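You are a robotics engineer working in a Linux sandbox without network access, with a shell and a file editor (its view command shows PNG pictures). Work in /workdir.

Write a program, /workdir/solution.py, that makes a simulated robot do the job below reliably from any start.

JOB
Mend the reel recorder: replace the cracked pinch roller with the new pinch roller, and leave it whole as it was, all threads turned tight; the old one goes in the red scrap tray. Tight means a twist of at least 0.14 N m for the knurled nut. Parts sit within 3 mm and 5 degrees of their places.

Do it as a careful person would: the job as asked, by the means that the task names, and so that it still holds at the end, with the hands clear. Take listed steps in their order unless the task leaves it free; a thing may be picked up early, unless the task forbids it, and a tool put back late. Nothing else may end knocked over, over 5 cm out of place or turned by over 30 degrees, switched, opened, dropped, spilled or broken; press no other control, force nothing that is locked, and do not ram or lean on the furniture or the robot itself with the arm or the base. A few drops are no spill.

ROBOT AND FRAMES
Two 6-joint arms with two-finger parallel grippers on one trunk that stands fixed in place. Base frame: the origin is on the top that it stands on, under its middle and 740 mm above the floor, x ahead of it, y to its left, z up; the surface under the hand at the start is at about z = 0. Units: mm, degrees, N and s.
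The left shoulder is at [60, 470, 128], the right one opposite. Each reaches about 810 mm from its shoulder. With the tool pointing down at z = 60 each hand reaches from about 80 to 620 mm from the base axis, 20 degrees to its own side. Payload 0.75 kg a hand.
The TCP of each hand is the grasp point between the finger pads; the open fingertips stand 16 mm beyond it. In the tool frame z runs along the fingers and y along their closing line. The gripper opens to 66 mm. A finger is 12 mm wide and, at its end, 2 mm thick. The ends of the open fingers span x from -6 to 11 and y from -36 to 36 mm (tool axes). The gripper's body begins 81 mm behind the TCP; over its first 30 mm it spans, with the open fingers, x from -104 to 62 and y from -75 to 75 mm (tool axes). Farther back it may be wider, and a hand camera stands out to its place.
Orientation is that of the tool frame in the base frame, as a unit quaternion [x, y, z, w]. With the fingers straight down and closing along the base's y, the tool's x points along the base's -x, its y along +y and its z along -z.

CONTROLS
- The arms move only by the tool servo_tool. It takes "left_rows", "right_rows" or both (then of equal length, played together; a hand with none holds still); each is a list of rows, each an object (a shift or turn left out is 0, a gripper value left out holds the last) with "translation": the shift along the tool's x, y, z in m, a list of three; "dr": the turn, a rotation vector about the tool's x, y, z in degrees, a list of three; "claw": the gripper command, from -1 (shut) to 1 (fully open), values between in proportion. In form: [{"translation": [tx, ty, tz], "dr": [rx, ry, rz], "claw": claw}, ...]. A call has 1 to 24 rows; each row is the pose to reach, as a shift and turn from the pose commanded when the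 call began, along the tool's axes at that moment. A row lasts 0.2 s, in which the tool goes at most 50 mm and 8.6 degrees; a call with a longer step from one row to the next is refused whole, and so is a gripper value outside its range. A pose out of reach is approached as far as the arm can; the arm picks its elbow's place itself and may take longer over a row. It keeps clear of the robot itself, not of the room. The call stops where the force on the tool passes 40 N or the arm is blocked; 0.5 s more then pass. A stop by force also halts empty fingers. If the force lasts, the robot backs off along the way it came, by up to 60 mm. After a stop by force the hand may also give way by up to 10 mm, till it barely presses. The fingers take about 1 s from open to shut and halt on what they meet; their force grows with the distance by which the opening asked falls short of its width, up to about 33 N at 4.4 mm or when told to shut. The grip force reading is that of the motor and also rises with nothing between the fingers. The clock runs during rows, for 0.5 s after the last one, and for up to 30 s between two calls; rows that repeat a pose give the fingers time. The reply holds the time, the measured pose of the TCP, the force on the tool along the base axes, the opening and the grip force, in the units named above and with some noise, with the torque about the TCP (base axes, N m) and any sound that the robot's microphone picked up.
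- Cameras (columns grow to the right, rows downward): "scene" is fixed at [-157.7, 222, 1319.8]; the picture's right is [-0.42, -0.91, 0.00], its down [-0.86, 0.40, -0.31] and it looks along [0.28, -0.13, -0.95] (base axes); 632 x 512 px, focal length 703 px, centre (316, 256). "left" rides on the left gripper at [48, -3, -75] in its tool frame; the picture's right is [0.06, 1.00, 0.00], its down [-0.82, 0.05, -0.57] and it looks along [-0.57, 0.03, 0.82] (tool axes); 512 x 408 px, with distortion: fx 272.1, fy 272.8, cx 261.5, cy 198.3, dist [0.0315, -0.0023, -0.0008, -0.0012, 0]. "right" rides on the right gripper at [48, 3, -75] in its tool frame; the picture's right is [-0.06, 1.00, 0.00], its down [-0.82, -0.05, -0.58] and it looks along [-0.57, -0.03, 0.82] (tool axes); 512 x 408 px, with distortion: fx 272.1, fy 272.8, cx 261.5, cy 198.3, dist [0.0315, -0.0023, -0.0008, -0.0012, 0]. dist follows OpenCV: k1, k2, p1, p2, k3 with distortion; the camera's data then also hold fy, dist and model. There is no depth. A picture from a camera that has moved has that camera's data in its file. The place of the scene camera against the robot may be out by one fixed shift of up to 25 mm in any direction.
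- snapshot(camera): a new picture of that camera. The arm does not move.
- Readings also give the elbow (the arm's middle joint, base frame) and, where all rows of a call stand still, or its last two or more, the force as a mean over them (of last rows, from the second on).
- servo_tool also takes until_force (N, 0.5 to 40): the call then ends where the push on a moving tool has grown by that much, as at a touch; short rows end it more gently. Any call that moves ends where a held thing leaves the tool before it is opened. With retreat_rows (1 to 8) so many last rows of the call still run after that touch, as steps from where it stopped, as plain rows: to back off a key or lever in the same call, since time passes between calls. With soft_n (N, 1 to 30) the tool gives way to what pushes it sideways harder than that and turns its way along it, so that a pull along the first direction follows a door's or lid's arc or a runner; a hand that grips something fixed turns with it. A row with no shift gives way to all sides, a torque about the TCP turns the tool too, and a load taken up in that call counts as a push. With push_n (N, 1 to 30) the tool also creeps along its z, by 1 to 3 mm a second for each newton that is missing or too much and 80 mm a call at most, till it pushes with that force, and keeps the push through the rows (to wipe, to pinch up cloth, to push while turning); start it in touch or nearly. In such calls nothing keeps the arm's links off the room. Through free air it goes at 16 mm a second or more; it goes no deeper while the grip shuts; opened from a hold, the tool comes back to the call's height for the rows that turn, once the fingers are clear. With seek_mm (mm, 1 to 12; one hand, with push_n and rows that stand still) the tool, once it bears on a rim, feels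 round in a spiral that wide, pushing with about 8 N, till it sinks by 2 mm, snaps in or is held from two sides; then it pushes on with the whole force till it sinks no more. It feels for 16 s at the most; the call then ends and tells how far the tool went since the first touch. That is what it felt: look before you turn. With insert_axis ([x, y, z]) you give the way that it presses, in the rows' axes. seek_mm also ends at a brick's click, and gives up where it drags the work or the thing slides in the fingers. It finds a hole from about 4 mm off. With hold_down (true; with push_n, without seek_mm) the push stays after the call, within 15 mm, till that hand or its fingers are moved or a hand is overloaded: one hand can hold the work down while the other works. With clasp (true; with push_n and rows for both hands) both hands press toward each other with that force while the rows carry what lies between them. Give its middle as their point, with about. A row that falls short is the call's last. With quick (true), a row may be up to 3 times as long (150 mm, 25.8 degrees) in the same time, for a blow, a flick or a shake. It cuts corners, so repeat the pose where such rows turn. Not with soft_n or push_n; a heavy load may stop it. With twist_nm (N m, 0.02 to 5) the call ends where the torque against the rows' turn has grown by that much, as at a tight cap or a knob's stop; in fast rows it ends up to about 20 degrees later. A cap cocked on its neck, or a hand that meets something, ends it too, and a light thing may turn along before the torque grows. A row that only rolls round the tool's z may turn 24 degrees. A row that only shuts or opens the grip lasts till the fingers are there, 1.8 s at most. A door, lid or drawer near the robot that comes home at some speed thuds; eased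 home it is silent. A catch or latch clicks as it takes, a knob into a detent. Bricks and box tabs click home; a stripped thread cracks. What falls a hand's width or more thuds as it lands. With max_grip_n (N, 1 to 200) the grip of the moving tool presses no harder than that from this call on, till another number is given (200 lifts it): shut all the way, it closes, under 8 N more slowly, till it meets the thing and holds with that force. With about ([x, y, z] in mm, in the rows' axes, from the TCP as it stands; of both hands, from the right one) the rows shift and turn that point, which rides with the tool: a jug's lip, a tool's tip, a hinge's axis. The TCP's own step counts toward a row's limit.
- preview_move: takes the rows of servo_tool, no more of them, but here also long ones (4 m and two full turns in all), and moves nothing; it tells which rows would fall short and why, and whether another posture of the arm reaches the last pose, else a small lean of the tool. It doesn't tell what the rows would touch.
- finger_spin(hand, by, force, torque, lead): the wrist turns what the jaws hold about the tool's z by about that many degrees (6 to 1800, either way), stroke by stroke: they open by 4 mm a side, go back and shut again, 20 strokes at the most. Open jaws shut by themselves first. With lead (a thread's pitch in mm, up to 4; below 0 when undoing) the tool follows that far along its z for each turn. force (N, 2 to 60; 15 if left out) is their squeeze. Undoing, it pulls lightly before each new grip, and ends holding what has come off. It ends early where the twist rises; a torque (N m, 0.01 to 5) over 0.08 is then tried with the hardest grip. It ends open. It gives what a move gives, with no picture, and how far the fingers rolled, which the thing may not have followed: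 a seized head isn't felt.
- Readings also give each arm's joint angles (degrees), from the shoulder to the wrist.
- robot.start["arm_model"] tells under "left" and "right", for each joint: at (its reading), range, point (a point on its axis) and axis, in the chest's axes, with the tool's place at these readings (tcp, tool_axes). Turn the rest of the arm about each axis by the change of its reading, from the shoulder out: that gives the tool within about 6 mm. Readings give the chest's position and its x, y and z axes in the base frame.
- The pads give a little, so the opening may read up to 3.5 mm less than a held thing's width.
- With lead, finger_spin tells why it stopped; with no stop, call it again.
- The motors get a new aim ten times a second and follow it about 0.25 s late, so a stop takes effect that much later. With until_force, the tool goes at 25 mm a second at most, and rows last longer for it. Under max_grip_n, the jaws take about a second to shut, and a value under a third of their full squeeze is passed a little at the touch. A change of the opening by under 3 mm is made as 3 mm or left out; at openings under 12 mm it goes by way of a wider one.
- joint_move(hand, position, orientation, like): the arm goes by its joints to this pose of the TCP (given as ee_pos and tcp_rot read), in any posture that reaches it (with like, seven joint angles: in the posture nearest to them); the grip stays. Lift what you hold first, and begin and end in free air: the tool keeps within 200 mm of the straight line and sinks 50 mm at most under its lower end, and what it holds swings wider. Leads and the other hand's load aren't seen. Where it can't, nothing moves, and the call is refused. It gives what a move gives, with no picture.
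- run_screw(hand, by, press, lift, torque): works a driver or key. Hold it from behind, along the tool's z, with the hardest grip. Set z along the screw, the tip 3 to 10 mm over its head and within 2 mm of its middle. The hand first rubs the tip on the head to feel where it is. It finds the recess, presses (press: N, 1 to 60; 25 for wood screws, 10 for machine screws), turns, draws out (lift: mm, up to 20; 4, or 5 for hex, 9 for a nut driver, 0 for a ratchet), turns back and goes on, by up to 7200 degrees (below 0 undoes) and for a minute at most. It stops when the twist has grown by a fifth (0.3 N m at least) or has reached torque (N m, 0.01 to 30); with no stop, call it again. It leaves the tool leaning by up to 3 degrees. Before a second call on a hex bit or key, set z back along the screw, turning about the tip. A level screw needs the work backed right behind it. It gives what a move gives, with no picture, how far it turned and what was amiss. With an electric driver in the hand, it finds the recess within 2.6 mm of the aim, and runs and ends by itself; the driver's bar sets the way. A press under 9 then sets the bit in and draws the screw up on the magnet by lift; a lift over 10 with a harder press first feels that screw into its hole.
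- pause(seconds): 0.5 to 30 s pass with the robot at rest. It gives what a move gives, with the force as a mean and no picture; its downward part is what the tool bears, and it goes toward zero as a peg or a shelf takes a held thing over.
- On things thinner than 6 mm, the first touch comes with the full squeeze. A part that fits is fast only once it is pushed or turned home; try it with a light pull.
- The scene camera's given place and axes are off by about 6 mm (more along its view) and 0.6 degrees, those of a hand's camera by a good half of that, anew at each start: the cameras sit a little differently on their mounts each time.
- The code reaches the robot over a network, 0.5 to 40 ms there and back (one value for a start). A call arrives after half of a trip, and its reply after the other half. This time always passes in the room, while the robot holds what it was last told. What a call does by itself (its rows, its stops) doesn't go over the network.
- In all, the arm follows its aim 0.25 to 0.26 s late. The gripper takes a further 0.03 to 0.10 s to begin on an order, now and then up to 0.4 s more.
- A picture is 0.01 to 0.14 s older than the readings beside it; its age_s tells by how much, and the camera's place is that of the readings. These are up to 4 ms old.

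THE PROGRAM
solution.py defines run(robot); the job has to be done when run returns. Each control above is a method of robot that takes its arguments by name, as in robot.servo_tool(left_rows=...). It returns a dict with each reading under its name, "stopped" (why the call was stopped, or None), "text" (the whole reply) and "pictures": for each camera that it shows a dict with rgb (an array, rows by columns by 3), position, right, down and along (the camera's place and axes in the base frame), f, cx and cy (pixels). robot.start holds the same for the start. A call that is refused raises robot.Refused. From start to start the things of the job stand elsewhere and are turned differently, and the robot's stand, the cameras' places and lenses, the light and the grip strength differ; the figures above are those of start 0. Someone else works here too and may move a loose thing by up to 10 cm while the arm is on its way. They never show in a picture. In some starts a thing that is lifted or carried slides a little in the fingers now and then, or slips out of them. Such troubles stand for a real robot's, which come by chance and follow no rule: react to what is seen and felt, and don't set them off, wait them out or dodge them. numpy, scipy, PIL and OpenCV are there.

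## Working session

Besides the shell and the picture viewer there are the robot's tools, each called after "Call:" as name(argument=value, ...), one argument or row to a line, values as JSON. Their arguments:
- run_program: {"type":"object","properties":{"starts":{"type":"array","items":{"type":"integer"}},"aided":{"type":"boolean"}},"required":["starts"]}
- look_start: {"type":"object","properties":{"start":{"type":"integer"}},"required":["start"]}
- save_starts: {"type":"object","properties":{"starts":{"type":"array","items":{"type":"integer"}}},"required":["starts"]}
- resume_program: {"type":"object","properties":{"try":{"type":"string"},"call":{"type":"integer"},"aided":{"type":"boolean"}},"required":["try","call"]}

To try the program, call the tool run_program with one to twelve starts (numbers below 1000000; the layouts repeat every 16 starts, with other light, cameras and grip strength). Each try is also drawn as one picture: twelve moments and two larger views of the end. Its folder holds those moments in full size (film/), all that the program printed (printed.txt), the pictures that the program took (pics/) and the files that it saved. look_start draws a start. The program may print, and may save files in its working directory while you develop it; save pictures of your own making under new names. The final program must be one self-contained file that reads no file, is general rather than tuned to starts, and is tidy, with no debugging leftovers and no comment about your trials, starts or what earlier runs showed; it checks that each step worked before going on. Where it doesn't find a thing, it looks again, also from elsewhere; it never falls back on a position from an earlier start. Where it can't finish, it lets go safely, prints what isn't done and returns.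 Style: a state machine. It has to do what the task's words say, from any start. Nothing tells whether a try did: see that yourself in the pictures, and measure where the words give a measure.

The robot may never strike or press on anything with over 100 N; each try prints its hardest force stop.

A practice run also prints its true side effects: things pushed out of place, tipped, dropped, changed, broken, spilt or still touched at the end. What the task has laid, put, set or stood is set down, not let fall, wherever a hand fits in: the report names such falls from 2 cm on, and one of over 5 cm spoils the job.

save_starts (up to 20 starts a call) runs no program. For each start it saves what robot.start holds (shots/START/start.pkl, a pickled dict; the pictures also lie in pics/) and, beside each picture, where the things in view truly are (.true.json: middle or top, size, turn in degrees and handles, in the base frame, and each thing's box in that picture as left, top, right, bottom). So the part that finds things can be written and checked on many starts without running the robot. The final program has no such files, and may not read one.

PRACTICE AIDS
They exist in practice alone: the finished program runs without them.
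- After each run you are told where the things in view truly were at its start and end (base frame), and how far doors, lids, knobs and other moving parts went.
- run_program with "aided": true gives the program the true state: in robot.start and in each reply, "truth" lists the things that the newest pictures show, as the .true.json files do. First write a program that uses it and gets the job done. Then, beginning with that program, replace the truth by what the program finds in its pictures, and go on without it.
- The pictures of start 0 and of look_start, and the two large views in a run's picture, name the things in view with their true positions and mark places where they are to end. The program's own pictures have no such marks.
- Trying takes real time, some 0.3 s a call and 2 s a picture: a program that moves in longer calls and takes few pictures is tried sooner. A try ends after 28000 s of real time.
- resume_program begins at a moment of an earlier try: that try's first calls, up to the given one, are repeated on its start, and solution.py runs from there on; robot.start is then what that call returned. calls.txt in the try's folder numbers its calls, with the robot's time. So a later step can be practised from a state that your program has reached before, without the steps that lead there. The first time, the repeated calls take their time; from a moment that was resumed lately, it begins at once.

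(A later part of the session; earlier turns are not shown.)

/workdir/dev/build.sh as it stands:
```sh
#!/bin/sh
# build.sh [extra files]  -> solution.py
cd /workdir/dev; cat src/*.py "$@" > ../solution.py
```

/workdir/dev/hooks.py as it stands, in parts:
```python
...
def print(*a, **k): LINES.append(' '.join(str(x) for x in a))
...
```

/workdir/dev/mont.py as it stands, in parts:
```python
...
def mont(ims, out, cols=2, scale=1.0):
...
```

Call:
run_program(
  starts=[44,45,46,47,48,49,50,51,52,53,54,55],
)

```text
start 44: the program ran to its end; ended at 643 s after 525 calls; force stops 0; side effects: none; picture: runs/038_start44/film.png
truly, at the start (base frame, mm): reel recorder middle [251.0, 72.0, 58.0], turned -76.0 degrees; new pinch roller middle [149.0, 242.0, 19.0], turned -76.0 degrees; head cover middle [209.0, 61.0, 90.0], turned -76.0 degrees; red scrap tray top [265.0, -152.0, 16.0], turned -76.0 degrees; red scrap tray middle [265.0, -152.0, 22.0], turned -76.0 degrees; recorder project board middle [269.0, 76.0, 6.0], turned -76.0 degrees; recorder leaflet middle [584.0, 44.0, 133.0], turned -89.0 degrees
truly, at the end (base frame, mm): reel recorder middle [251.0, 72.0, 58.0], turned -76.0 degrees; new pinch roller middle [212.0, 38.0, 81.0], turned -74.0 degrees; knurled nut middle [213.0, 37.0, 101.0], turned -65.0 degrees; head cover middle [209.0, 61.0, 90.0], turned -76.0 degrees; cracked pinch roller middle [265.0, -152.0, 23.0], turned -75.0 degrees; red scrap tray top [265.0, -152.0, 16.0], turned -76.0 degrees; red scrap tray middle [265.0, -152.0, 22.0], turned -76.0 degrees; orange t-shirt middle [470.0, 544.0, 39.0], its own corners (two of the hem, then the upper outer ends) [[466.0, 463.0, 6.0], [447.0, 539.0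, 5.0], [568.0, 560.0, 5.0], [397.0, 483.0, 7.0]], the middle of its top edge [523.0, 636.0, 6.0], 17% lying open; wash tub middle [480.0, 535.0, 43.0], turned -90.0 degrees; recorder project board middle [269.0, 76.0, 6.0], turned -76.0 degrees
The recorder is mended.

start 45: the program ran to its end; ended at 761 s after 586 calls; force stops 0; side effects: none; picture: runs/038_start45/film.png
truly, at the start (base frame, mm): reel recorder middle [200.0, 33.0, 58.0], turned -92.0 degrees; new pinch roller middle [150.0, 225.0, 19.0], turned -92.0 degrees; head cover middle [157.0, 34.0, 90.0], turned -92.0 degrees; red scrap tray top [150.0, -186.0, 16.0], turned -92.0 degrees; recorder project board middle [218.0, 32.0, 6.0], turned -92.0 degrees; red scrap tray middle [150.0, -186.0, 22.0], turned -92.0 degrees; recorder leaflet middle [582.0, -34.0, 133.0], turned -83.0 degrees; orange t-shirt middle [470.0, 494.0, 39.0], its own corners (two of the hem, then the upper outer ends) [[465.0, 413.0, 6.0], [447.0, 489.0, 5.0], [568.0, 510.0, 5.0], [397.0, 433.0, 7.0]], the middle of its top edge [523.0, 586.0, 6.0], 17% lying open; wash tub middle [480.0, 485.0, 43.0], turned -90.0 degrees
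truly, at the end (base frame, mm): reel recorder middle [200.0, 32.0, 58.0], turned -92.0 degrees; new pinch roller middle [153.0, 9.0, 81.0], turned -92.0 degrees; knurled nut middle [153.0, 9.0, 101.0], turned -85.0 degrees; head cover middle [157.0, 33.0, 90.0], turned -92.0 degrees; cracked pinch roller middle [150.0, -187.0, 23.0], turned -93.0 degrees; red scrap tray top [150.0, -186.0, 16.0], turned -92.0 degrees; orange t-shirt middle [470.0, 494.0, 39.0], its own corners (two of the hem, then the upper outer ends) [[465.0, 413.0, 6.0], [447.0, 489.0, 5.0], [568.0, 510.0, 5.0], [397.0, 433.0, 7.0]], the middle of its top edge [523.0, 586.0, 6.0], 17% lying open; red scrap tray middle [150.0, -186.0, 22.0], turned -92.0 degrees; wash tub middle [480.0, 485.0, 43.0], turned -90.0 degrees; recorder project board middle [218.0, 31.0, 6.0], turned -92.0 degrees
The recorder is mended.

start 46: the program ran to its end; ended at 593 s after 493 calls; force stops 0; side effects: none; picture: runs/038_start46/film.png
truly, at the start (base frame, mm): reel recorder middle [261.0, -68.0, 58.0], turned -80.0 degrees; new pinch roller middle [171.0, 109.0, 19.0], turned -80.0 degrees; head cover middle [219.0, -76.0, 90.0], turned -80.0 degrees; red scrap tray top [259.0, -292.0, 16.0], turned -80.0 degrees; orange t-shirt middle [470.0, 494.0, 39.0], its own corners (two of the hem, then the upper outer ends) [[465.0, 413.0, 6.0], [447.0, 489.0, 5.0], [568.0, 510.0, 5.0], [397.0, 433.0, 7.0]], the middle of its top edge [523.0, 586.0, 6.0], 17% lying open; red scrap tray middle [259.0, -292.0, 22.0], turned -80.0 degrees; wash tub middle [480.0, 485.0, 43.0], turned -90.0 degrees; recorder project board middle [279.0, -65.0, 6.0], turned -80.0 degrees
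truly, at the end (base frame, mm): reel recorder middle [261.0, -68.0, 58.0], turned -80.0 degrees; new pinch roller middle [220.0, -99.0, 81.0], turned -80.0 degrees; head cover middle [219.0, -75.0, 90.0], turned -80.0 degrees; cracked pinch roller middle [259.0, -292.0, 23.0], turned -80.0 degrees; red scrap tray top [259.0, -291.0, 16.0], turned -80.0 degrees; red scrap tray middle [259.0, -291.0, 22.0], turned -80.0 degrees; orange t-shirt middle [470.0, 494.0, 39.0], its own corners (two of the hem, then the upper outer ends) [[465.0, 413.0, 6.0], [447.0, 489.0, 5.0], [568.0, 510.0, 5.0], [397.0, 433.0, 7.0]], the middle of its top edge [523.0, 586.0, 6.0], 17% lying open; wash tub middle [480.0, 485.0, 43.0], turned -90.0 degrees; recorder project board middle [279.0, -64.0, 6.0], turned -80.0 degrees
The recorder is mended.

start 47: the program ran to its end; ended at 585 s after 477 calls; force stops 0; side effects: none; picture: runs/038_start47/film.png
truly, at the start (base frame, mm): reel recorder middle [216.0, -19.0, 58.0], turned -92.0 degrees; new pinch roller middle [165.0, 173.0, 19.0], turned -92.0 degrees; head cover middle [173.0, -18.0, 90.0], turned -92.0 degrees; red scrap tray top [167.0, -238.0, 16.0], turned -92.0 degrees; recorder leaflet middle [517.0, -11.0, 133.0], turned -99.0 degrees; red scrap tray middle [167.0, -238.0, 22.0], turned -92.0 degrees; recorder project board middle [234.0, -20.0, 6.0], turned -92.0 degrees
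truly, at the end (base frame, mm): reel recorder middle [216.0, -19.0, 58.0], turned -92.0 degrees; new pinch roller middle [169.0, -42.0, 81.0], turned -92.0 degrees; knurled nut middle [170.0, -42.0, 101.0], turned -85.0 degrees; head cover middle [173.0, -18.0, 90.0], turned -92.0 degrees; cracked pinch roller middle [168.0, -238.0, 23.0], turned -91.0 degrees; red scrap tray top [167.0, -238.0, 16.0], turned -92.0 degrees; orange t-shirt middle [420.0, 494.0, 39.0], its own corners (two of the hem, then the upper outer ends) [[415.0, 413.0, 6.0], [397.0, 489.0, 5.0], [518.0, 510.0, 5.0], [347.0, 433.0, 7.0]], the middle of its top edge [473.0, 586.0, 6.0], 17% lying open; red scrap tray middle [167.0, -238.0, 22.0], turned -92.0 degrees; wash tub middle [430.0, 485.0, 43.0], turned -90.0 degrees; recorder project board middle [234.0, -20.0, 6.0], turned -92.0 degrees
The recorder is mended.

start 48: the program ran to its end; ended at 599 s after 475 calls; force stops 0; side effects: none; picture: runs/038_start48/film.png
truly, at the start (base frame, mm): reel recorder middle [207.0, 6.0, 58.0], turned -98.0 degrees; new pinch roller middle [178.0, 202.0, 19.0], turned -98.0 degrees; head cover middle [165.0, 12.0, 90.0], turned -98.0 degrees; red scrap tray top [135.0, -206.0, 16.0], turned -98.0 degrees; recorder project board middle [225.0, 4.0, 6.0], turned -98.0 degrees; red scrap tray middle [135.0, -206.0, 22.0], turned -98.0 degrees; recorder leaflet middle [553.0, 101.0, 133.0], turned -90.0 degrees
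truly, at the end (base frame, mm): reel recorder middle [207.0, 6.0, 58.0], turned -98.0 degrees; new pinch roller middle [158.0, -12.0, 81.0], turned -98.0 degrees; dust washer middle [158.0, -12.0, 91.0], turned -98.0 degrees; knurled nut middle [158.0, -12.0, 101.0], turned -92.0 degrees; head cover middle [164.0, 12.0, 90.0], turned -98.0 degrees; cracked pinch roller middle [136.0, -206.0, 23.0], turned -98.0 degrees; red scrap tray top [135.0, -206.0, 16.0], turned -98.0 degrees; red scrap tray middle [135.0, -206.0, 22.0], turned -98.0 degrees; orange t-shirt middle [420.0, 544.0, 39.0], its own corners (two of the hem, then the upper outer ends) [[416.0, 463.0, 6.0], [397.0, 539.0, 5.0], [518.0, 560.0, 5.0], [347.0, 483.0, 7.0]], the middle of its top edge [473.0, 636.0, 6.0], 17% lying open; wash tub middle [430.0, 535.0, 43.0], turned -90.0 degrees; recorder leaflet middle [553.0, 101.0, 133.0], turned -90.0 degrees
The recorder is mended.

start 49: the program ran to its end; ended at 662 s after 538 calls; force stops 0; side effects: none; picture: runs/038_start49/film.png
truly, at the start (base frame, mm): reel recorder middle [204.0, -60.0, 58.0], turned -90.0 degrees; new pinch roller middle [148.0, 130.0, 19.0], turned -90.0 degrees; head cover middle [161.0, -60.0, 90.0], turned -90.0 degrees; red scrap tray top [161.0, -280.0, 16.0], turned -90.0 degrees; orange t-shirt middle [470.0, 494.0, 39.0], its own corners (two of the hem, then the upper outer ends) [[465.0, 413.0, 6.0], [447.0, 489.0, 5.0], [568.0, 510.0, 5.0], [397.0, 433.0, 7.0]], the middle of its top edge [523.0, 586.0, 6.0], 17% lying open; wash tub middle [480.0, 485.0, 43.0], turned -90.0 degrees; red scrap tray middle [161.0, -280.0, 22.0], turned -90.0 degrees
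truly, at the end (base frame, mm): reel recorder middle [204.0, -60.0, 58.0], turned -90.0 degrees; new pinch roller middle [159.0, -84.0, 81.0], turned -91.0 degrees; head cover middle [161.0, -60.0, 90.0], turned -91.0 degrees; cracked pinch roller middle [165.0, -280.0, 23.0], turned -90.0 degrees; red scrap tray top [161.0, -280.0, 16.0], turned -90.0 degrees; red scrap tray middle [161.0, -280.0, 22.0], turned -90.0 degrees; orange t-shirt middle [470.0, 494.0, 39.0], its own corners (two of the hem, then the upper outer ends) [[465.0, 413.0, 6.0], [447.0, 489.0, 5.0], [568.0, 510.0, 5.0], [397.0, 433.0, 7.0]], the middle of its top edge [523.0, 586.0, 6.0], 17% lying open; wash tub middle [480.0, 485.0, 43.0], turned -90.0 degrees; recorder project board middle [222.0, -60.0, 6.0], turned -90.0 degrees; recorder leaflet middle [552.0, 113.0, 133.0], turned -101.0 degrees
The recorder is mended.

start 50: the program ran to its end; ended at 619 s after 497 calls; force stops 0; side effects: none; picture: runs/038_start50/film.png
truly, at the start (base frame, mm): reel recorder middle [210.0, -28.0, 58.0], turned -91.0 degrees; new pinch roller middle [157.0, 163.0, 19.0], turned -91.0 degrees; head cover middle [167.0, -27.0, 90.0], turned -91.0 degrees; red scrap tray top [164.0, -247.0, 16.0], turned -91.0 degrees; recorder leaflet middle [495.0, 108.0, 133.0], turned -91.0 degrees; recorder project board middle [228.0, -28.0, 6.0], turned -91.0 degrees; red scrap tray middle [164.0, -247.0, 22.0], turned -91.0 degrees
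truly, at the end (base frame, mm): reel recorder middle [210.0, -28.0, 58.0], turned -91.0 degrees; new pinch roller middle [163.0, -51.0, 81.0], turned -91.0 degrees; knurled nut middle [163.0, -51.0, 101.0], turned -85.0 degrees; head cover middle [167.0, -27.0, 90.0], turned -91.0 degrees; cracked pinch roller middle [166.0, -247.0, 23.0], turned -91.0 degrees; red scrap tray top [164.0, -247.0, 16.0], turned -91.0 degrees; red scrap tray middle [164.0, -247.0, 22.0], turned -91.0 degrees; orange t-shirt middle [420.0, 544.0, 39.0], its own corners (two of the hem, then the upper outer ends) [[416.0, 463.0, 6.0], [397.0, 539.0, 5.0], [518.0, 560.0, 5.0], [347.0, 483.0, 7.0]], the middle of its top edge [473.0, 636.0, 6.0], 17% lying open; wash tub middle [430.0, 535.0, 43.0], turned -90.0 degrees; recorder leaflet middle [495.0, 108.0, 133.0], turned -91.0 degrees; recorder project board middle [228.0, -28.0, 6.0], turned -91.0 degrees
The recorder is mended.

start 51: the program ran to its end; ended at 615 s after 482 calls; force stops 0; side effects: none; picture: runs/038_start51/film.png
truly, at the start (base frame, mm): reel recorder middle [259.0, -4.0, 58.0], turned -79.0 degrees; new pinch roller middle [168.0, 172.0, 19.0], turned -79.0 degrees; head cover middle [217.0, -12.0, 90.0], turned -79.0 degrees; red scrap tray top [259.0, -228.0, 16.0], turned -79.0 degrees; red scrap tray middle [259.0, -228.0, 22.0], turned -79.0 degrees; recorder project board middle [277.0, -1.0, 6.0], turned -79.0 degrees; recorder leaflet middle [576.0, -60.0, 133.0], turned -91.0 degrees
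truly, at the end (base frame, mm): reel recorder middle [259.0, -4.0, 58.0], turned -79.0 degrees; new pinch roller middle [219.0, -36.0, 81.0], turned -79.0 degrees; knurled nut middle [218.0, -36.0, 101.0], turned -71.0 degrees; head cover middle [217.0, -12.0, 90.0], turned -79.0 degrees; cracked pinch roller middle [259.0, -228.0, 23.0], turned -74.0 degrees; red scrap tray top [259.0, -228.0, 16.0], turned -79.0 degrees; red scrap tray middle [259.0, -228.0, 22.0], turned -79.0 degrees; orange t-shirt middle [470.0, 544.0, 39.0], its own corners (two of the hem, then the upper outer ends) [[466.0, 463.0, 6.0], [447.0, 539.0, 5.0], [568.0, 560.0, 5.0], [397.0, 483.0, 7.0]], the middle of its top edge [523.0, 636.0, 6.0], 17% lying open; wash tub middle [480.0, 535.0, 43.0], turned -90.0 degrees
The recorder is mended.

start 52: the program ran to its end; ended at 591 s after 469 calls; force stops 0; side effects: none; picture: runs/038_start52/film.png
truly, at the start (base frame, mm): reel recorder middle [252.0, -26.0, 58.0], turned -88.0 degrees; new pinch roller middle [189.0, 162.0, 19.0], turned -88.0 degrees; head cover middle [209.0, -28.0, 90.0], turned -88.0 degrees; red scrap tray top [218.0, -248.0, 16.0], turned -88.0 degrees; recorder project board middle [270.0, -26.0, 6.0], turned -88.0 degrees; red scrap tray middle [218.0, -248.0, 22.0], turned -88.0 degrees; recorder leaflet middle [534.0, 170.0, 133.0], turned -87.0 degrees
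truly, at the end (base frame, mm): reel recorder middle [252.0, -26.0, 58.0], turned -88.0 degrees; new pinch roller middle [207.0, -52.0, 81.0], turned -88.0 degrees; knurled nut middle [207.0, -52.0, 101.0], turned -81.0 degrees; head cover middle [209.0, -28.0, 90.0], turned -88.0 degrees; cracked pinch roller middle [218.0, -248.0, 23.0], turned -86.0 degrees; red scrap tray top [218.0, -247.0, 16.0], turned -88.0 degrees; red scrap tray middle [218.0, -247.0, 22.0], turned -88.0 degrees; orange t-shirt middle [420.0, 544.0, 39.0], its own corners (two of the hem, then the upper outer ends) [[416.0, 463.0, 6.0], [397.0, 539.0, 5.0], [518.0, 560.0, 5.0], [347.0, 483.0, 7.0]], the middle of its top edge [473.0, 636.0, 6.0], 17% lying open; wash tub middle [430.0, 535.0, 43.0], turned -90.0 degrees; recorder leaflet middle [534.0, 170.0, 133.0], turned -87.0 degrees; recorder project board middle [270.0, -25.0, 6.0], turned -88.0 degrees
The recorder is mended.

start 53: the program ran to its end; ended at 643 s after 527 calls; force stops 0; side effects: none; picture: runs/038_start53/film.png
truly, at the start (base frame, mm): reel recorder middle [231.0, -46.0, 58.0], turned -82.0 degrees; new pinch roller middle [147.0, 134.0, 19.0], turned -82.0 degrees; head cover middle [189.0, -52.0, 90.0], turned -82.0 degrees; red scrap tray top [221.0, -269.0, 16.0], turned -82.0 degrees; recorder project board middle [249.0, -43.0, 6.0], turned -82.0 degrees; red scrap tray middle [221.0, -269.0, 22.0], turned -82.0 degrees; recorder leaflet middle [585.0, 61.0, 133.0], turned -85.0 degrees
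truly, at the end (base frame, mm): reel recorder middle [231.0, -45.0, 58.0], turned -82.0 degrees; new pinch roller middle [189.0, -76.0, 81.0], turned -82.0 degrees; head cover middle [189.0, -51.0, 90.0], turned -82.0 degrees; cracked pinch roller middle [223.0, -269.0, 23.0], turned -81.0 degrees; red scrap tray top [222.0, -269.0, 16.0], turned -82.0 degrees; red scrap tray middle [222.0, -269.0, 22.0], turned -82.0 degrees; orange t-shirt middle [470.0, 444.0, 39.0], its own corners (two of the hem, then the upper outer ends) [[465.0, 363.0, 6.0], [447.0, 439.0, 5.0], [568.0, 460.0, 5.0], [397.0, 383.0, 7.0]], the middle of its top edge [523.0, 536.0, 6.0], 17% lying open; wash tub middle [480.0, 435.0, 43.0], turned -90.0 degrees; recorder project board middle [249.0, -43.0, 6.0], turned -82.0 degrees
The recorder is mended.

start 54: the program ran to its end; ended at 616 s after 487 calls; force stops 0; side effects: none; picture: runs/038_start54/film.png
truly, at the start (base frame, mm): reel recorder middle [206.0, -46.0, 58.0], turned -97.0 degrees; new pinch roller middle [171.0, 149.0, 19.0], turned -96.0 degrees; head cover middle [164.0, -42.0, 90.0], turned -97.0 degrees; red scrap tray top [140.0, -260.0, 16.0], turned -96.0 degrees; recorder project board middle [224.0, -48.0, 6.0], turned -96.0 degrees; recorder leaflet middle [598.0, 48.0, 133.0], turned -90.0 degrees; red scrap tray middle [140.0, -260.0, 22.0], turned -96.0 degrees
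truly, at the end (base frame, mm): reel recorder middle [207.0, -46.0, 58.0], turned -97.0 degrees; new pinch roller middle [158.0, -64.0, 81.0], turned -96.0 degrees; knurled nut middle [158.0, -65.0, 101.0], turned -90.0 degrees; head cover middle [164.0, -41.0, 90.0], turned -96.0 degrees; cracked pinch roller middle [140.0, -261.0, 23.0], turned -97.0 degrees; red scrap tray top [140.0, -260.0, 16.0], turned -96.0 degrees; red scrap tray middle [140.0, -260.0, 22.0], turned -96.0 degrees; orange t-shirt middle [470.0, 494.0, 39.0], its own corners (two of the hem, then the upper outer ends) [[465.0, 413.0, 6.0], [447.0, 489.0, 5.0], [568.0, 510.0, 5.0], [397.0, 433.0, 7.0]], the middle of its top edge [523.0, 586.0, 6.0], 17% lying open; wash tub middle [480.0, 485.0, 43.0], turned -90.0 degrees; recorder project board middle [224.0, -48.0, 6.0], turned -97.0 degrees
The recorder is mended.

start 55: the program ran to its end; ended at 639 s after 516 calls; force stops 0; side effects: none; picture: runs/038_start55/film.png
truly, at the start (base frame, mm): reel recorder middle [229.0, 40.0, 58.0], turned -80.0 degrees; new pinch roller middle [139.0, 217.0, 19.0], turned -80.0 degrees; head cover middle [186.0, 33.0, 90.0], turned -80.0 degrees; red scrap tray top [226.0, -184.0, 16.0], turned -80.0 degrees; red scrap tray middle [226.0, -184.0, 22.0], turned -80.0 degrees; recorder project board middle [246.0, 43.0, 6.0], turned -80.0 degrees; recorder leaflet middle [553.0, 178.0, 133.0], turned -93.0 degrees
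truly, at the end (base frame, mm): reel recorder middle [229.0, 41.0, 58.0], turned -80.0 degrees; new pinch roller middle [188.0, 9.0, 81.0], turned -80.0 degrees; knurled nut middle [188.0, 9.0, 101.0], turned -71.0 degrees; head cover middle [186.0, 33.0, 90.0], turned -80.0 degrees; cracked pinch roller middle [226.0, -186.0, 23.0], turned -76.0 degrees; red scrap tray top [226.0, -183.0, 16.0], turned -80.0 degrees; red scrap tray middle [226.0, -183.0, 22.0], turned -80.0 degrees; orange t-shirt middle [470.0, 544.0, 39.0], its own corners (two of the hem, then the upper outer ends) [[466.0, 463.0, 6.0], [447.0, 539.0, 5.0], [568.0, 560.0, 5.0], [397.0, 483.0, 7.0]], the middle of its top edge [523.0, 636.0, 6.0], 17% lying open; wash tub middle [480.0, 535.0, 43.0], turned -90.0 degrees; recorder leaflet middle [553.0, 178.0, 133.0], turned -93.0 degrees; recorder project board middle [246.0, 44.0, 6.0], turned -80.0 degrees
The recorder is mended.
```

```bash
cd /workdir; cmp solution.py dev/final_038.py && echo same; ls runs/038_start46; ls runs/038_start46/pics | wc -l; ls runs/038_start46/pics | tail -24; cat runs/038_start4[4-6]/printed.txt; tail -5 runs/038_start46/calls.txt; cat dev/mont.py
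```

```text
same
calls.txt
film
film.png
pics
printed.txt
solution.py
218
496_right.json
496_right.png
500_right.json
500_right.png
501_right.json
501_right.png
503_right.json
503_right.png
507_right.json
507_right.png
510_right.json
510_right.png
515_right.json
515_right.png
517_right.json
517_right.png
523_right.json
523_right.png
532_right.json
532_right.png
536_right.json
536_right.png
538_right.json
538_right.png
The recorder is mended.
The recorder is mended.
The recorder is mended.
489 588.0 s snapshot
490 589.0 s servo_tool
491 589.0 s snapshot
492 591.0 s servo_tool
493 593.3 s servo_tool
import sys, cv2, numpy as np
def mont(ims, out, cols=2, scale=1.0):
    ims=[cv2.imread(i) if isinstance(i,str) else i for i in ims]
    ims=[cv2.resize(i,None,fx=scale,fy=scale,interpolation=cv2.INTER_CUBIC if scale>1 else cv2.INTER_AREA) if scale!=1 else i for i in ims]
    h=max(i.shape[0] for i in ims); w=max(i.shape[1] for i in ims)
    rows=(len(ims)+cols-1)//cols
    M=np.zeros((h*rows,w*cols,3),np.uint8)
    for k,i in enumerate(ims):
        M[(k//cols)*h:(k//cols)*h+i.shape[0],(k%cols)*w:(k%cols)*w+i.shape[1]]=i
    cv2.imwrite(out,M)
if __name__=='__main__':
    mont(sys.argv[3:],'/workdir/v/a.png',int(sys.argv[1]),float(sys.argv[2]))
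```

View /workdir/runs/038_start45/film.png

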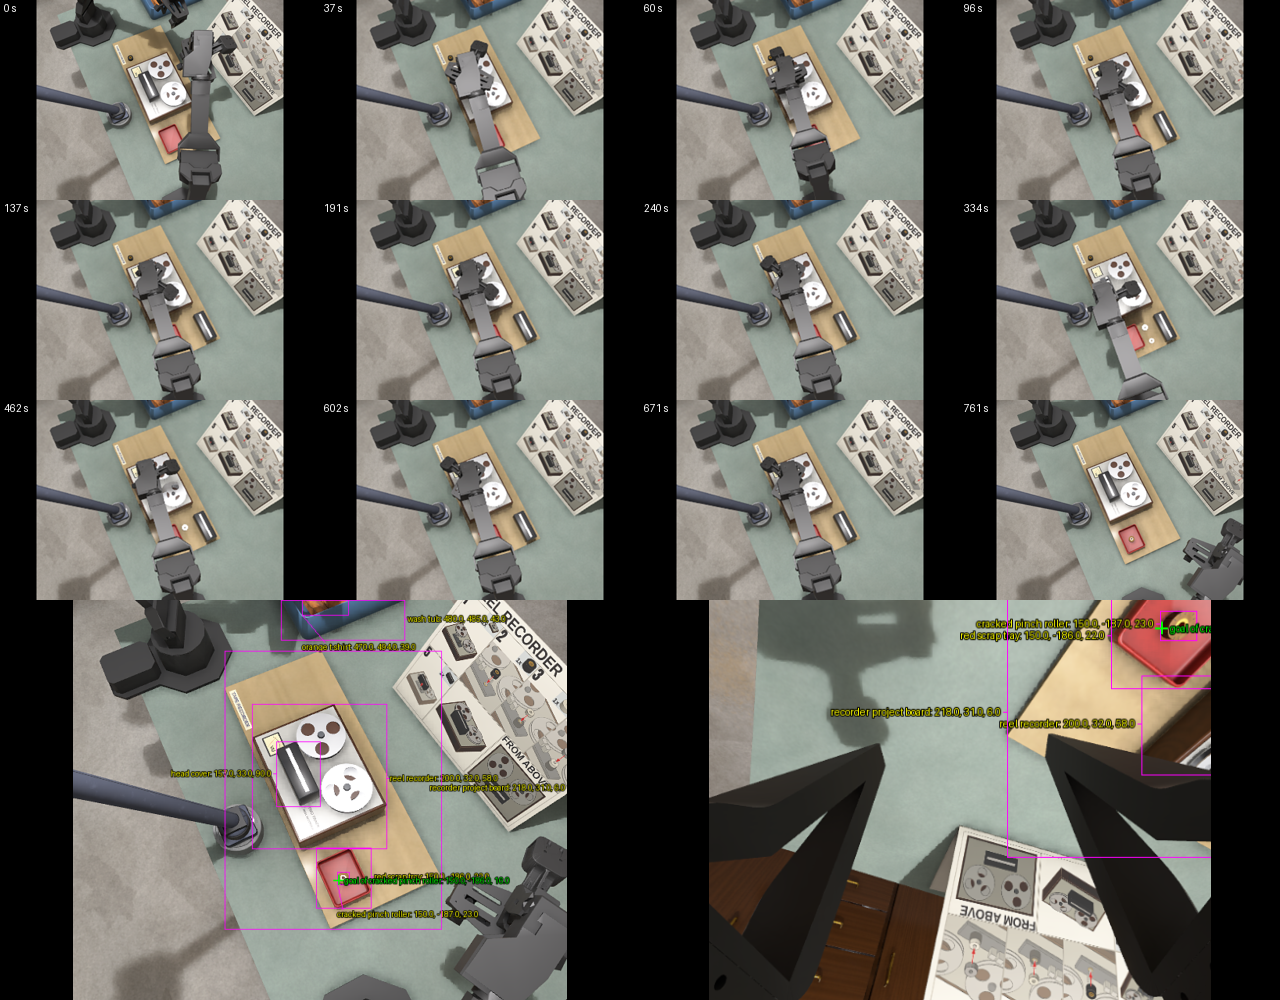

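```bash
cd /workdir/dev; cat > stack.py <<'EOF'
import sys, glob, cv2, numpy as np
from mont import mont
ims=[]
for d in sorted(glob.glob('/workdir/runs/%s_start*'%sys.argv[1])):
    P=sorted(glob.glob(d+'/pics/*.png'), key=lambda p:int(p.split('/')[-1].split('_')[0]))
    im=cv2.imread(P[-int(sys.argv[2])])[110:310,160:360]
    im=cv2.resize(im,None,fx=1.6,fy=1.6,interpolation=cv2.INTER_CUBIC)
    cv2.putText(im,d.split('start')[-1],(4,18),0,.7,(0,255,255),2); ims.append(im)
mont(ims,'/workdir/v/a.png',4,1)
EOF
python3 stack.py 038 12; for d in ../runs/038_start*; do echo -n "$(basename $d): "; cat $d/printed.txt | tr '\n' ' '; echo; done
```

```text
038_start44: The recorder is mended. 
038_start45: The recorder is mended. 
038_start46: The recorder is mended. 
038_start47: The recorder is mended. 
038_start48: The recorder is mended. 
038_start49: The recorder is mended. 
038_start50: The recorder is mended. 
038_start51: The recorder is mended. 
038_start52: The recorder is mended. 
038_start53: The recorder is mended. 
038_start54: The recorder is mended. 
038_start55: The recorder is mended. 
```

View /workdir/v/a.png

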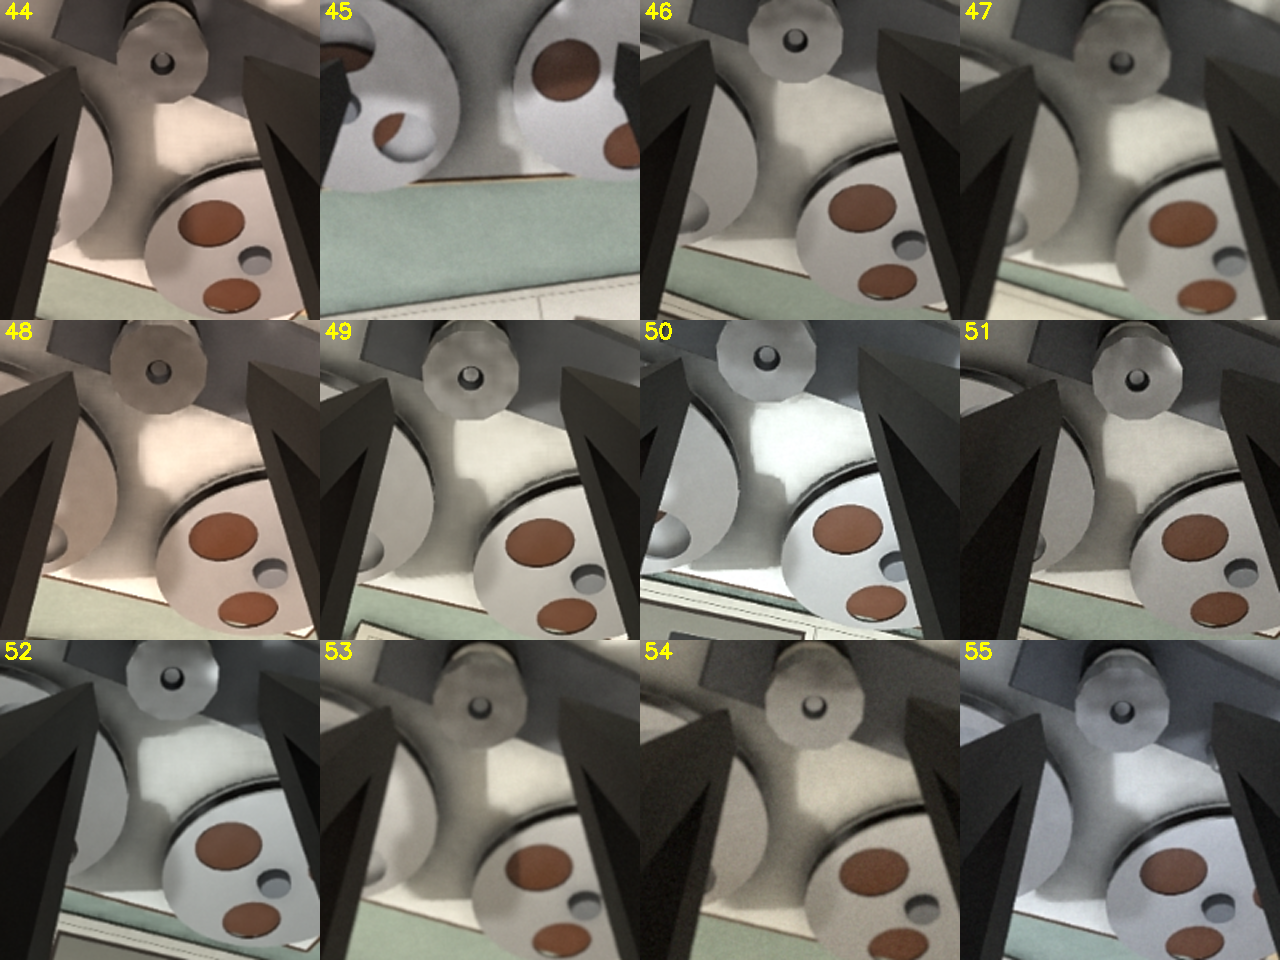

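```bash
cd /workdir/dev; python3 - <<'EOF'
import glob, cv2, json, numpy as np
from mont import mont
def pics(d): return sorted(glob.glob(d+'/pics/*.png'), key=lambda p:int(p.split('/')[-1].split('_')[0]))
ims=[]
for d in sorted(glob.glob('/workdir/runs/038_start*')):
    im=cv2.imread(pics(d)[-13 if d.endswith('45') else -12])[50:190,190:330]
    im=(255*(im/255.)**0.7).astype(np.uint8)
    im=cv2.resize(im,None,fx=1.5,fy=1.5,interpolation=cv2.INTER_CUBIC)
    cv2.putText(im,d.split('start')[-1],(4,18),0,.7,(0,255,255),2); ims.append(im)
mont(ims,'/workdir/v/a.png',6,1)
P=pics('/workdir/runs/038_start45'); print(len(P), [p.split('/')[-1][:5] for p in P])
ims=[]
for p in P[-48:-8]:
    im=cv2.imread(p)[40:260,130:390].copy(); cv2.putText(im,p.split('/')[-1][:5],(4,22),0,.8,(0,255,255),2); ims.append(im)
mont(ims,'/workdir/v/b.png',8,0.62)
EOF
```

```text
119 ['000_s', '000_l', '000_r', '003_s', '007_l', '009_l', '012_l', '014_l', '017_l', '022_r', '025_r', '027_r', '030_r', '032_r', '036_r', '039_r', '046_r', '052_r', '055_r', '062_r', '068_r', '070_r', '087_r', '096_r', '105_r', '114_r', '124_r', '133_r', '141_r', '152_r', '164_r', '175_r', '187_r', '200_r', '208_r', '211_r', '218_r', '222_r', '224_r', '229_r', '236_r', '239_r', '246_r', '250_r', '253_r', '255_r', '258_r', '261_r', '264_r', '266_r', '268_r', '271_r', '275_r', '277_r', '279_r', '282_r', '285_r', '288_r', '290_r', '293_r', '295_r', '297_r', '303_r', '306_r', '308_r', '314_r', '319_l', '324_l', '325_l', '327_l', '329_l', '332_l', '336_l', '339_l', '364_l', '368_l', '374_r', '377_r', '378_r', '380_r', '385_r', '388_r', '392_r', '395_r', '410_r', '414_r', '419_r', '420_r', '423_r', '428_r', '431_r', '435_r', '437_r', '454_r', '462_r', '471_r', '480_r', '490_r', '499_r', '508_r', '518_r', '527_r', '539_r', '548_r',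 '560_r', '568_r', '582_r', '586_r', '589_r', '590_r', '594_r', '600_r', '603_r', '607_r', '611_r', '622_r', '630_r', '634_r', '636_r']
```

View /workdir/v/a.png

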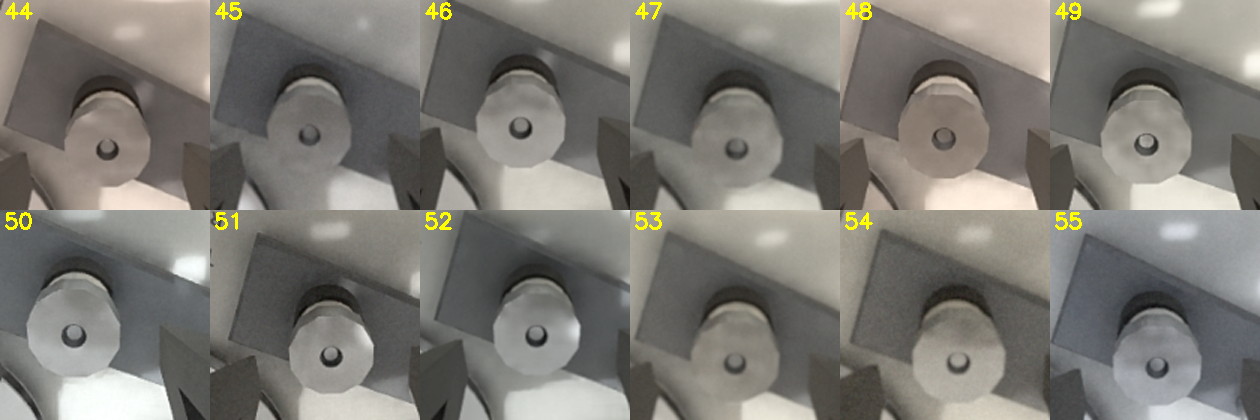

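View /workdir/v/b.png

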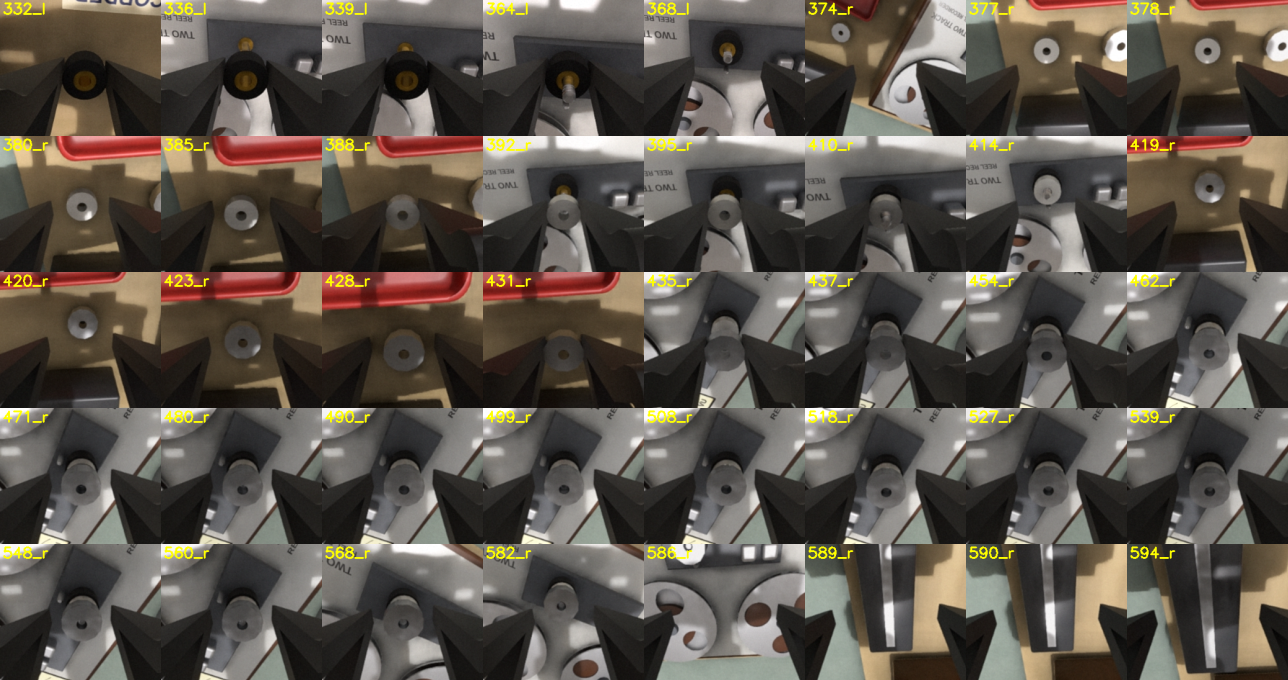

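```bash
cd /workdir/dev; python3 - <<'EOF'
import glob, cv2, json, numpy as np
from mont import mont
def pics(d): return sorted(glob.glob(d+'/pics/*.png'), key=lambda p:int(p.split('/')[-1].split('_')[0]))
P=[p for p in pics('/workdir/runs/038_start45') if 218<=int(p.split('/')[-1][:3])<=314]
ims=[]
for p in P:
    im=cv2.imread(p)[0:300,90:430].copy(); cv2.putText(im,p.split('/')[-1][:5],(4,22),0,.8,(0,255,255),2); ims.append(im)
mont(ims,'/workdir/v/b.png',6,0.64)
for d in sorted(glob.glob('/workdir/runs/038_start*')): print(d[-2:],len(pics(d)),end='; ')
EOF
```

```text
44 103; 45 119; 46 109; 47 102; 48 102; 49 110; 50 102; 51 102; 52 102; 53 109; 54 106; 55 102; 
```

View /workdir/v/b.png

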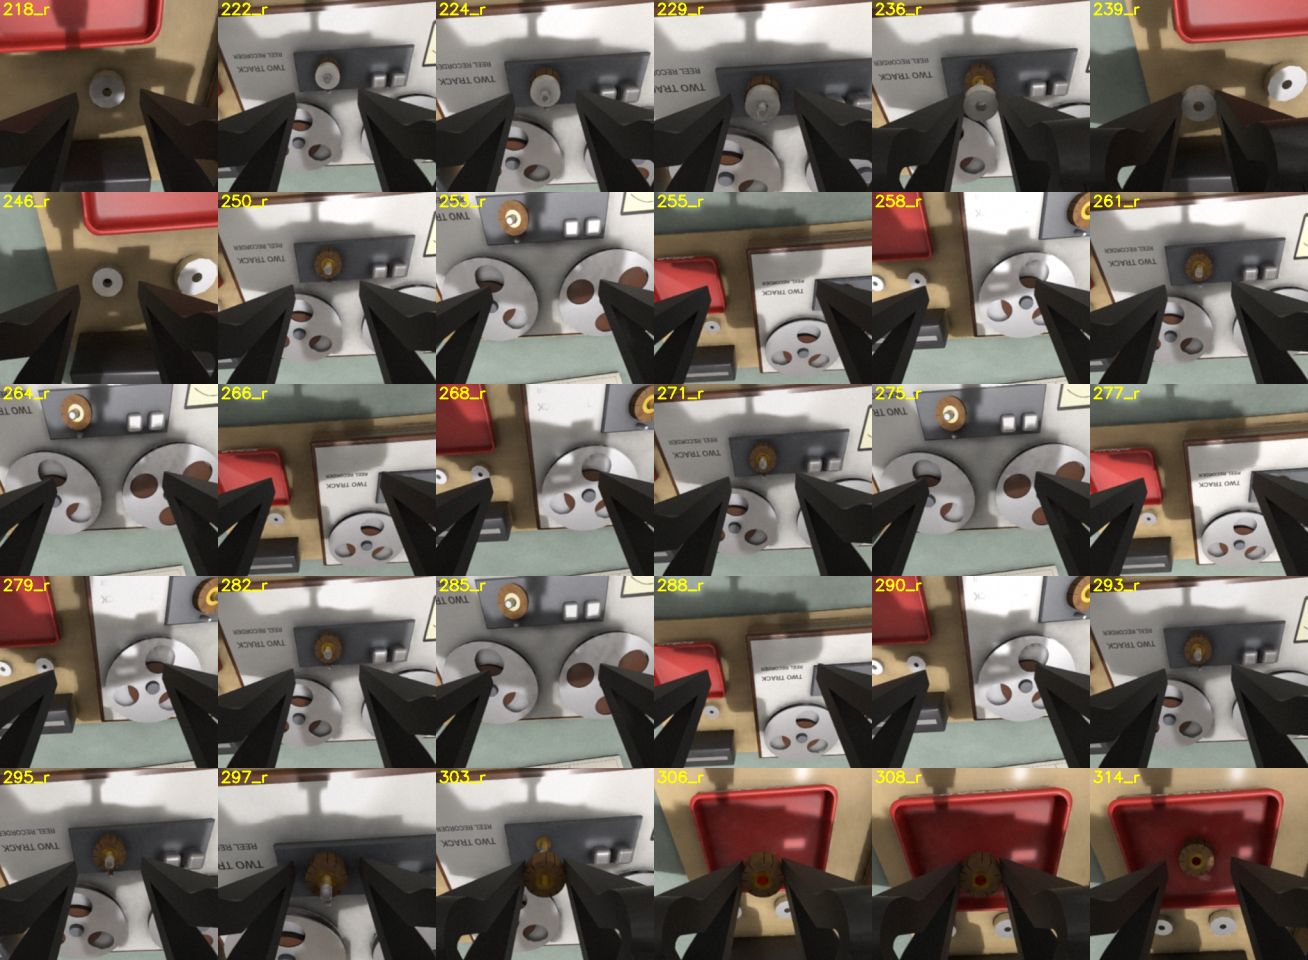

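```bash
cd /workdir/dev; ./build.sh hooks.py
```

```text
(no output)
```

Call:
run_program(
  starts=[45],
  aided=true,
)

```text
start 45: the program ran to its end; ended at 631 s after 502 calls; force stops 0; side effects: none; picture: runs/039_start45/film.png
truly, at the start (base frame, mm): reel recorder middle [200.0, 33.0, 58.0], turned -92.0 degrees; new pinch roller middle [150.0, 225.0, 19.0], turned -92.0 degrees; head cover middle [157.0, 34.0, 90.0], turned -92.0 degrees; red scrap tray top [150.0, -186.0, 16.0], turned -92.0 degrees; recorder project board middle [218.0, 32.0, 6.0], turned -92.0 degrees; red scrap tray middle [150.0, -186.0, 22.0], turned -92.0 degrees; recorder leaflet middle [582.0, -34.0, 133.0], turned -83.0 degrees; orange t-shirt middle [470.0, 494.0, 39.0], its own corners (two of the hem, then the upper outer ends) [[465.0, 413.0, 6.0], [447.0, 489.0, 5.0], [568.0, 510.0, 5.0], [397.0, 433.0, 7.0]], the middle of its top edge [523.0, 586.0, 6.0], 17% lying open; wash tub middle [480.0, 485.0, 43.0], turned -90.0 degrees
truly, at the end (base frame, mm): reel recorder middle [200.0, 33.0, 58.0], turned -92.0 degrees; new pinch roller middle [153.0, 11.0, 81.0], turned -92.0 degrees; knurled nut middle [153.0, 10.0, 101.0], turned -86.0 degrees; head cover middle [157.0, 34.0, 90.0], turned -92.0 degrees; cracked pinch roller middle [150.0, -186.0, 23.0], turned -91.0 degrees; red scrap tray top [150.0, -186.0, 16.0], turned -92.0 degrees; orange t-shirt middle [470.0, 494.0, 39.0], its own corners (two of the hem, then the upper outer ends) [[465.0, 413.0, 6.0], [447.0, 489.0, 5.0], [568.0, 510.0, 5.0], [397.0, 433.0, 7.0]], the middle of its top edge [523.0, 586.0, 6.0], 17% lying open; red scrap tray middle [150.0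, -186.0, 22.0], turned -92.0 degrees; wash tub middle [480.0, 485.0, 43.0], turned -90.0 degrees; recorder project board middle [218.0, 32.0, 6.0], turned -92.0 degrees
```

```bash
cd /workdir/dev; cp final_038.py ../solution.py; grep -n "cracked\|knurled" ../runs/039_start45/log.txt | cut -c1-150 | sed -n '1,200p' | grep -v "find knurled ok \[ 23.9" ; grep twists ../runs/039_start45/log.txt; grep "find knurled" ../runs/039_start45/log.txt | tail -2 | cut -c1-150; cat ../runs/038_start45/pics/250_right.json | head -c 600
```

```text
38:  #175 hand knurled ok d=[-0.2 -0.   0.3  0.  -0.6 -0. ] n=47 s=0.63 fits=7 err [ 0.1 -0.2  0. ] tilt 1 open 22.1
39:  #178 hand knurled ok d=[ 0.   0.  -0.1 -0.  -0.2 -0. ] n=64 s=0.85 fits=1 err [-0.7  0.8  0.3] tilt 0 open 22.1
40:  #184 find knurled ok [200.3  30.   12.4] n=92 s=0.94 fits=1 err [ 0.2  1.  -0.1] tilt 0 cpu 0.0
51:  #213 find cracked NO [ 23.9 -45.9  74. ] n=84 s=0.95 fits=2 err [-0.6 -0.7 -0.5] tilt 0 cpu 0.2
52:  #216 find cracked NO [ 23.9 -45.9  74. ] n=82 s=0.99 fits=12 err [-0.6 -0.7 -0.5] tilt 0 cpu 0.4
53:  #218 find cracked NO [ 23.9 -45.9  74. ] n=31 s=0.30 fits=14 err [-0.6 -0.7 -0.5] tilt 0 cpu 0.3
54:  #220 find cracked ok [ 23.9 -45.9  73.1] n=75 s=1.00 fits=9 err [-0.6 -0.7 -1.4] tilt 0 cpu 0.1
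55:  #223 find cracked ok [ 23.9 -45.9  73.8] n=83 s=0.95 fits=1 err [-0.6 -0.7 -0.7] tilt 0 cpu 0.0
56:  #225 find cracked ok [ 23.9 -45.9  74. ] n=78 s=0.95 fits=1 err [-0.6 -0.7 -0.5] tilt 0 cpu 0.0
57:  #232 find cracked ok [ 23.9 -45.9  73.9] n=70 s=0.82 fits=1 err [-0.6 -0.7 -0.6] tilt 0 cpu 0.0
58:  #233 grip cracked open 23.8 force 5.6 held [-0.2 -0.  19.2]
61:  #238 hand cracked ok d=[-0.3 -0.1  0.6 -0.   0.3  0. ] n=71 s=0.90 fits=1 err [-0.6 -0.1 -0.7] tilt 0 open 23.0
63:  #242 hand cracked ok d=[ 0.1 -0.  -0.1 -0.   0.4  0. ] n=56 s=0.72 fits=1 err [-0.4  0.3 -1.8] tilt 0 open 23.0
64:  #248 find cracked ok [220.2 -41.8  15.1] n=95 s=0.96 fits=1 err [-0.4  0.5 -1.4] tilt 0 cpu 0.0
90:  #327 find knurled ok [199.8  29.   12.4] n=91 s=0.93 fits=1 err [-0.3 -0.  -0.1] tilt 0 cpu 0.0
91:  #330 find knurled ok [199.9  29.5  12.2] n=91 s=0.93 fits=1 err [-0.2  0.5 -0.3] tilt 0 cpu 0.0
92:  #332 find knurled ok [199.7  29.1  12.3] n=83 s=0.85 fits=1 err [-0.5  0.1 -0.2] tilt 0 cpu 0.0
93:  #333 grip knurled open 22.1 force 32.6 held [ 0.6  0.  17.9]
94:  #335 hand knurled ok d=[-0.2 -0.   0.1 -0.   0.1 -0. ] n=69 s=0.92 fits=1 err [-1.  -0.2 -0.2] tilt 0 open 22.1
95:  #339 hand knurled ok d=[-0.   0.   0.2  0.   0.5 -0. ] n=45 s=0.60 fits=7 err [-0.5 -0.6 -0.1] tilt 0 open 22.1
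96:  #341 hand knurled ok d=[ 0.1 -0.1 -0.1 -0.  -0.4  0. ] n=49 s=0.64 fits=7 err [ 0.2  0.3 -0.2] tilt 1 open 22.1
97:  #346 lower knurled ok=True calls 2 off [1.1 0.5 0. ]
98:  #347 hand knurled ok d=[-0.7  0.1 -0.3  0.   0.9 -0. ] n=53 s=0.73 fits=1 err [-0.3  0.4  0.6] tilt 0 open 22.1
136:  #500 find cracked ok [220.4 -42.2  15. ] n=97 s=0.97 fits=1 err [-0.2  0.1 -1.5] tilt 0 cpu 0.0
twists [0.16, 0.2, 0.19, 0.21, 0.21] friction 0.07
  #450 find knurled ok [ 23.9 -45.9  95.5] n=77 s=0.79 fits=1 err [-0.7  0.3  0. ] tilt 0 cpu 0.0
  #462 find knurled ok [ 23.9 -45.9  95.6] n=74 s=0.75 fits=3 err [-0.7  0.3  0.1] tilt 0 cpu 0.0
{"position": [102.3, 12.8, 236.7], "right": [0.0451, 0.9986, 0.029], "down": [0.8311, -0.0537, 0.5536], "along": [0.5544, -0.0008, -0.8323], "f": 272.1, "cx": 261.5, "cy": 198.3, "fy": 272.8, "dist": [0.0315, -0.0023, -0.0008, -0.0012, 0], "model": "radial", "age_s": 0.13}
```

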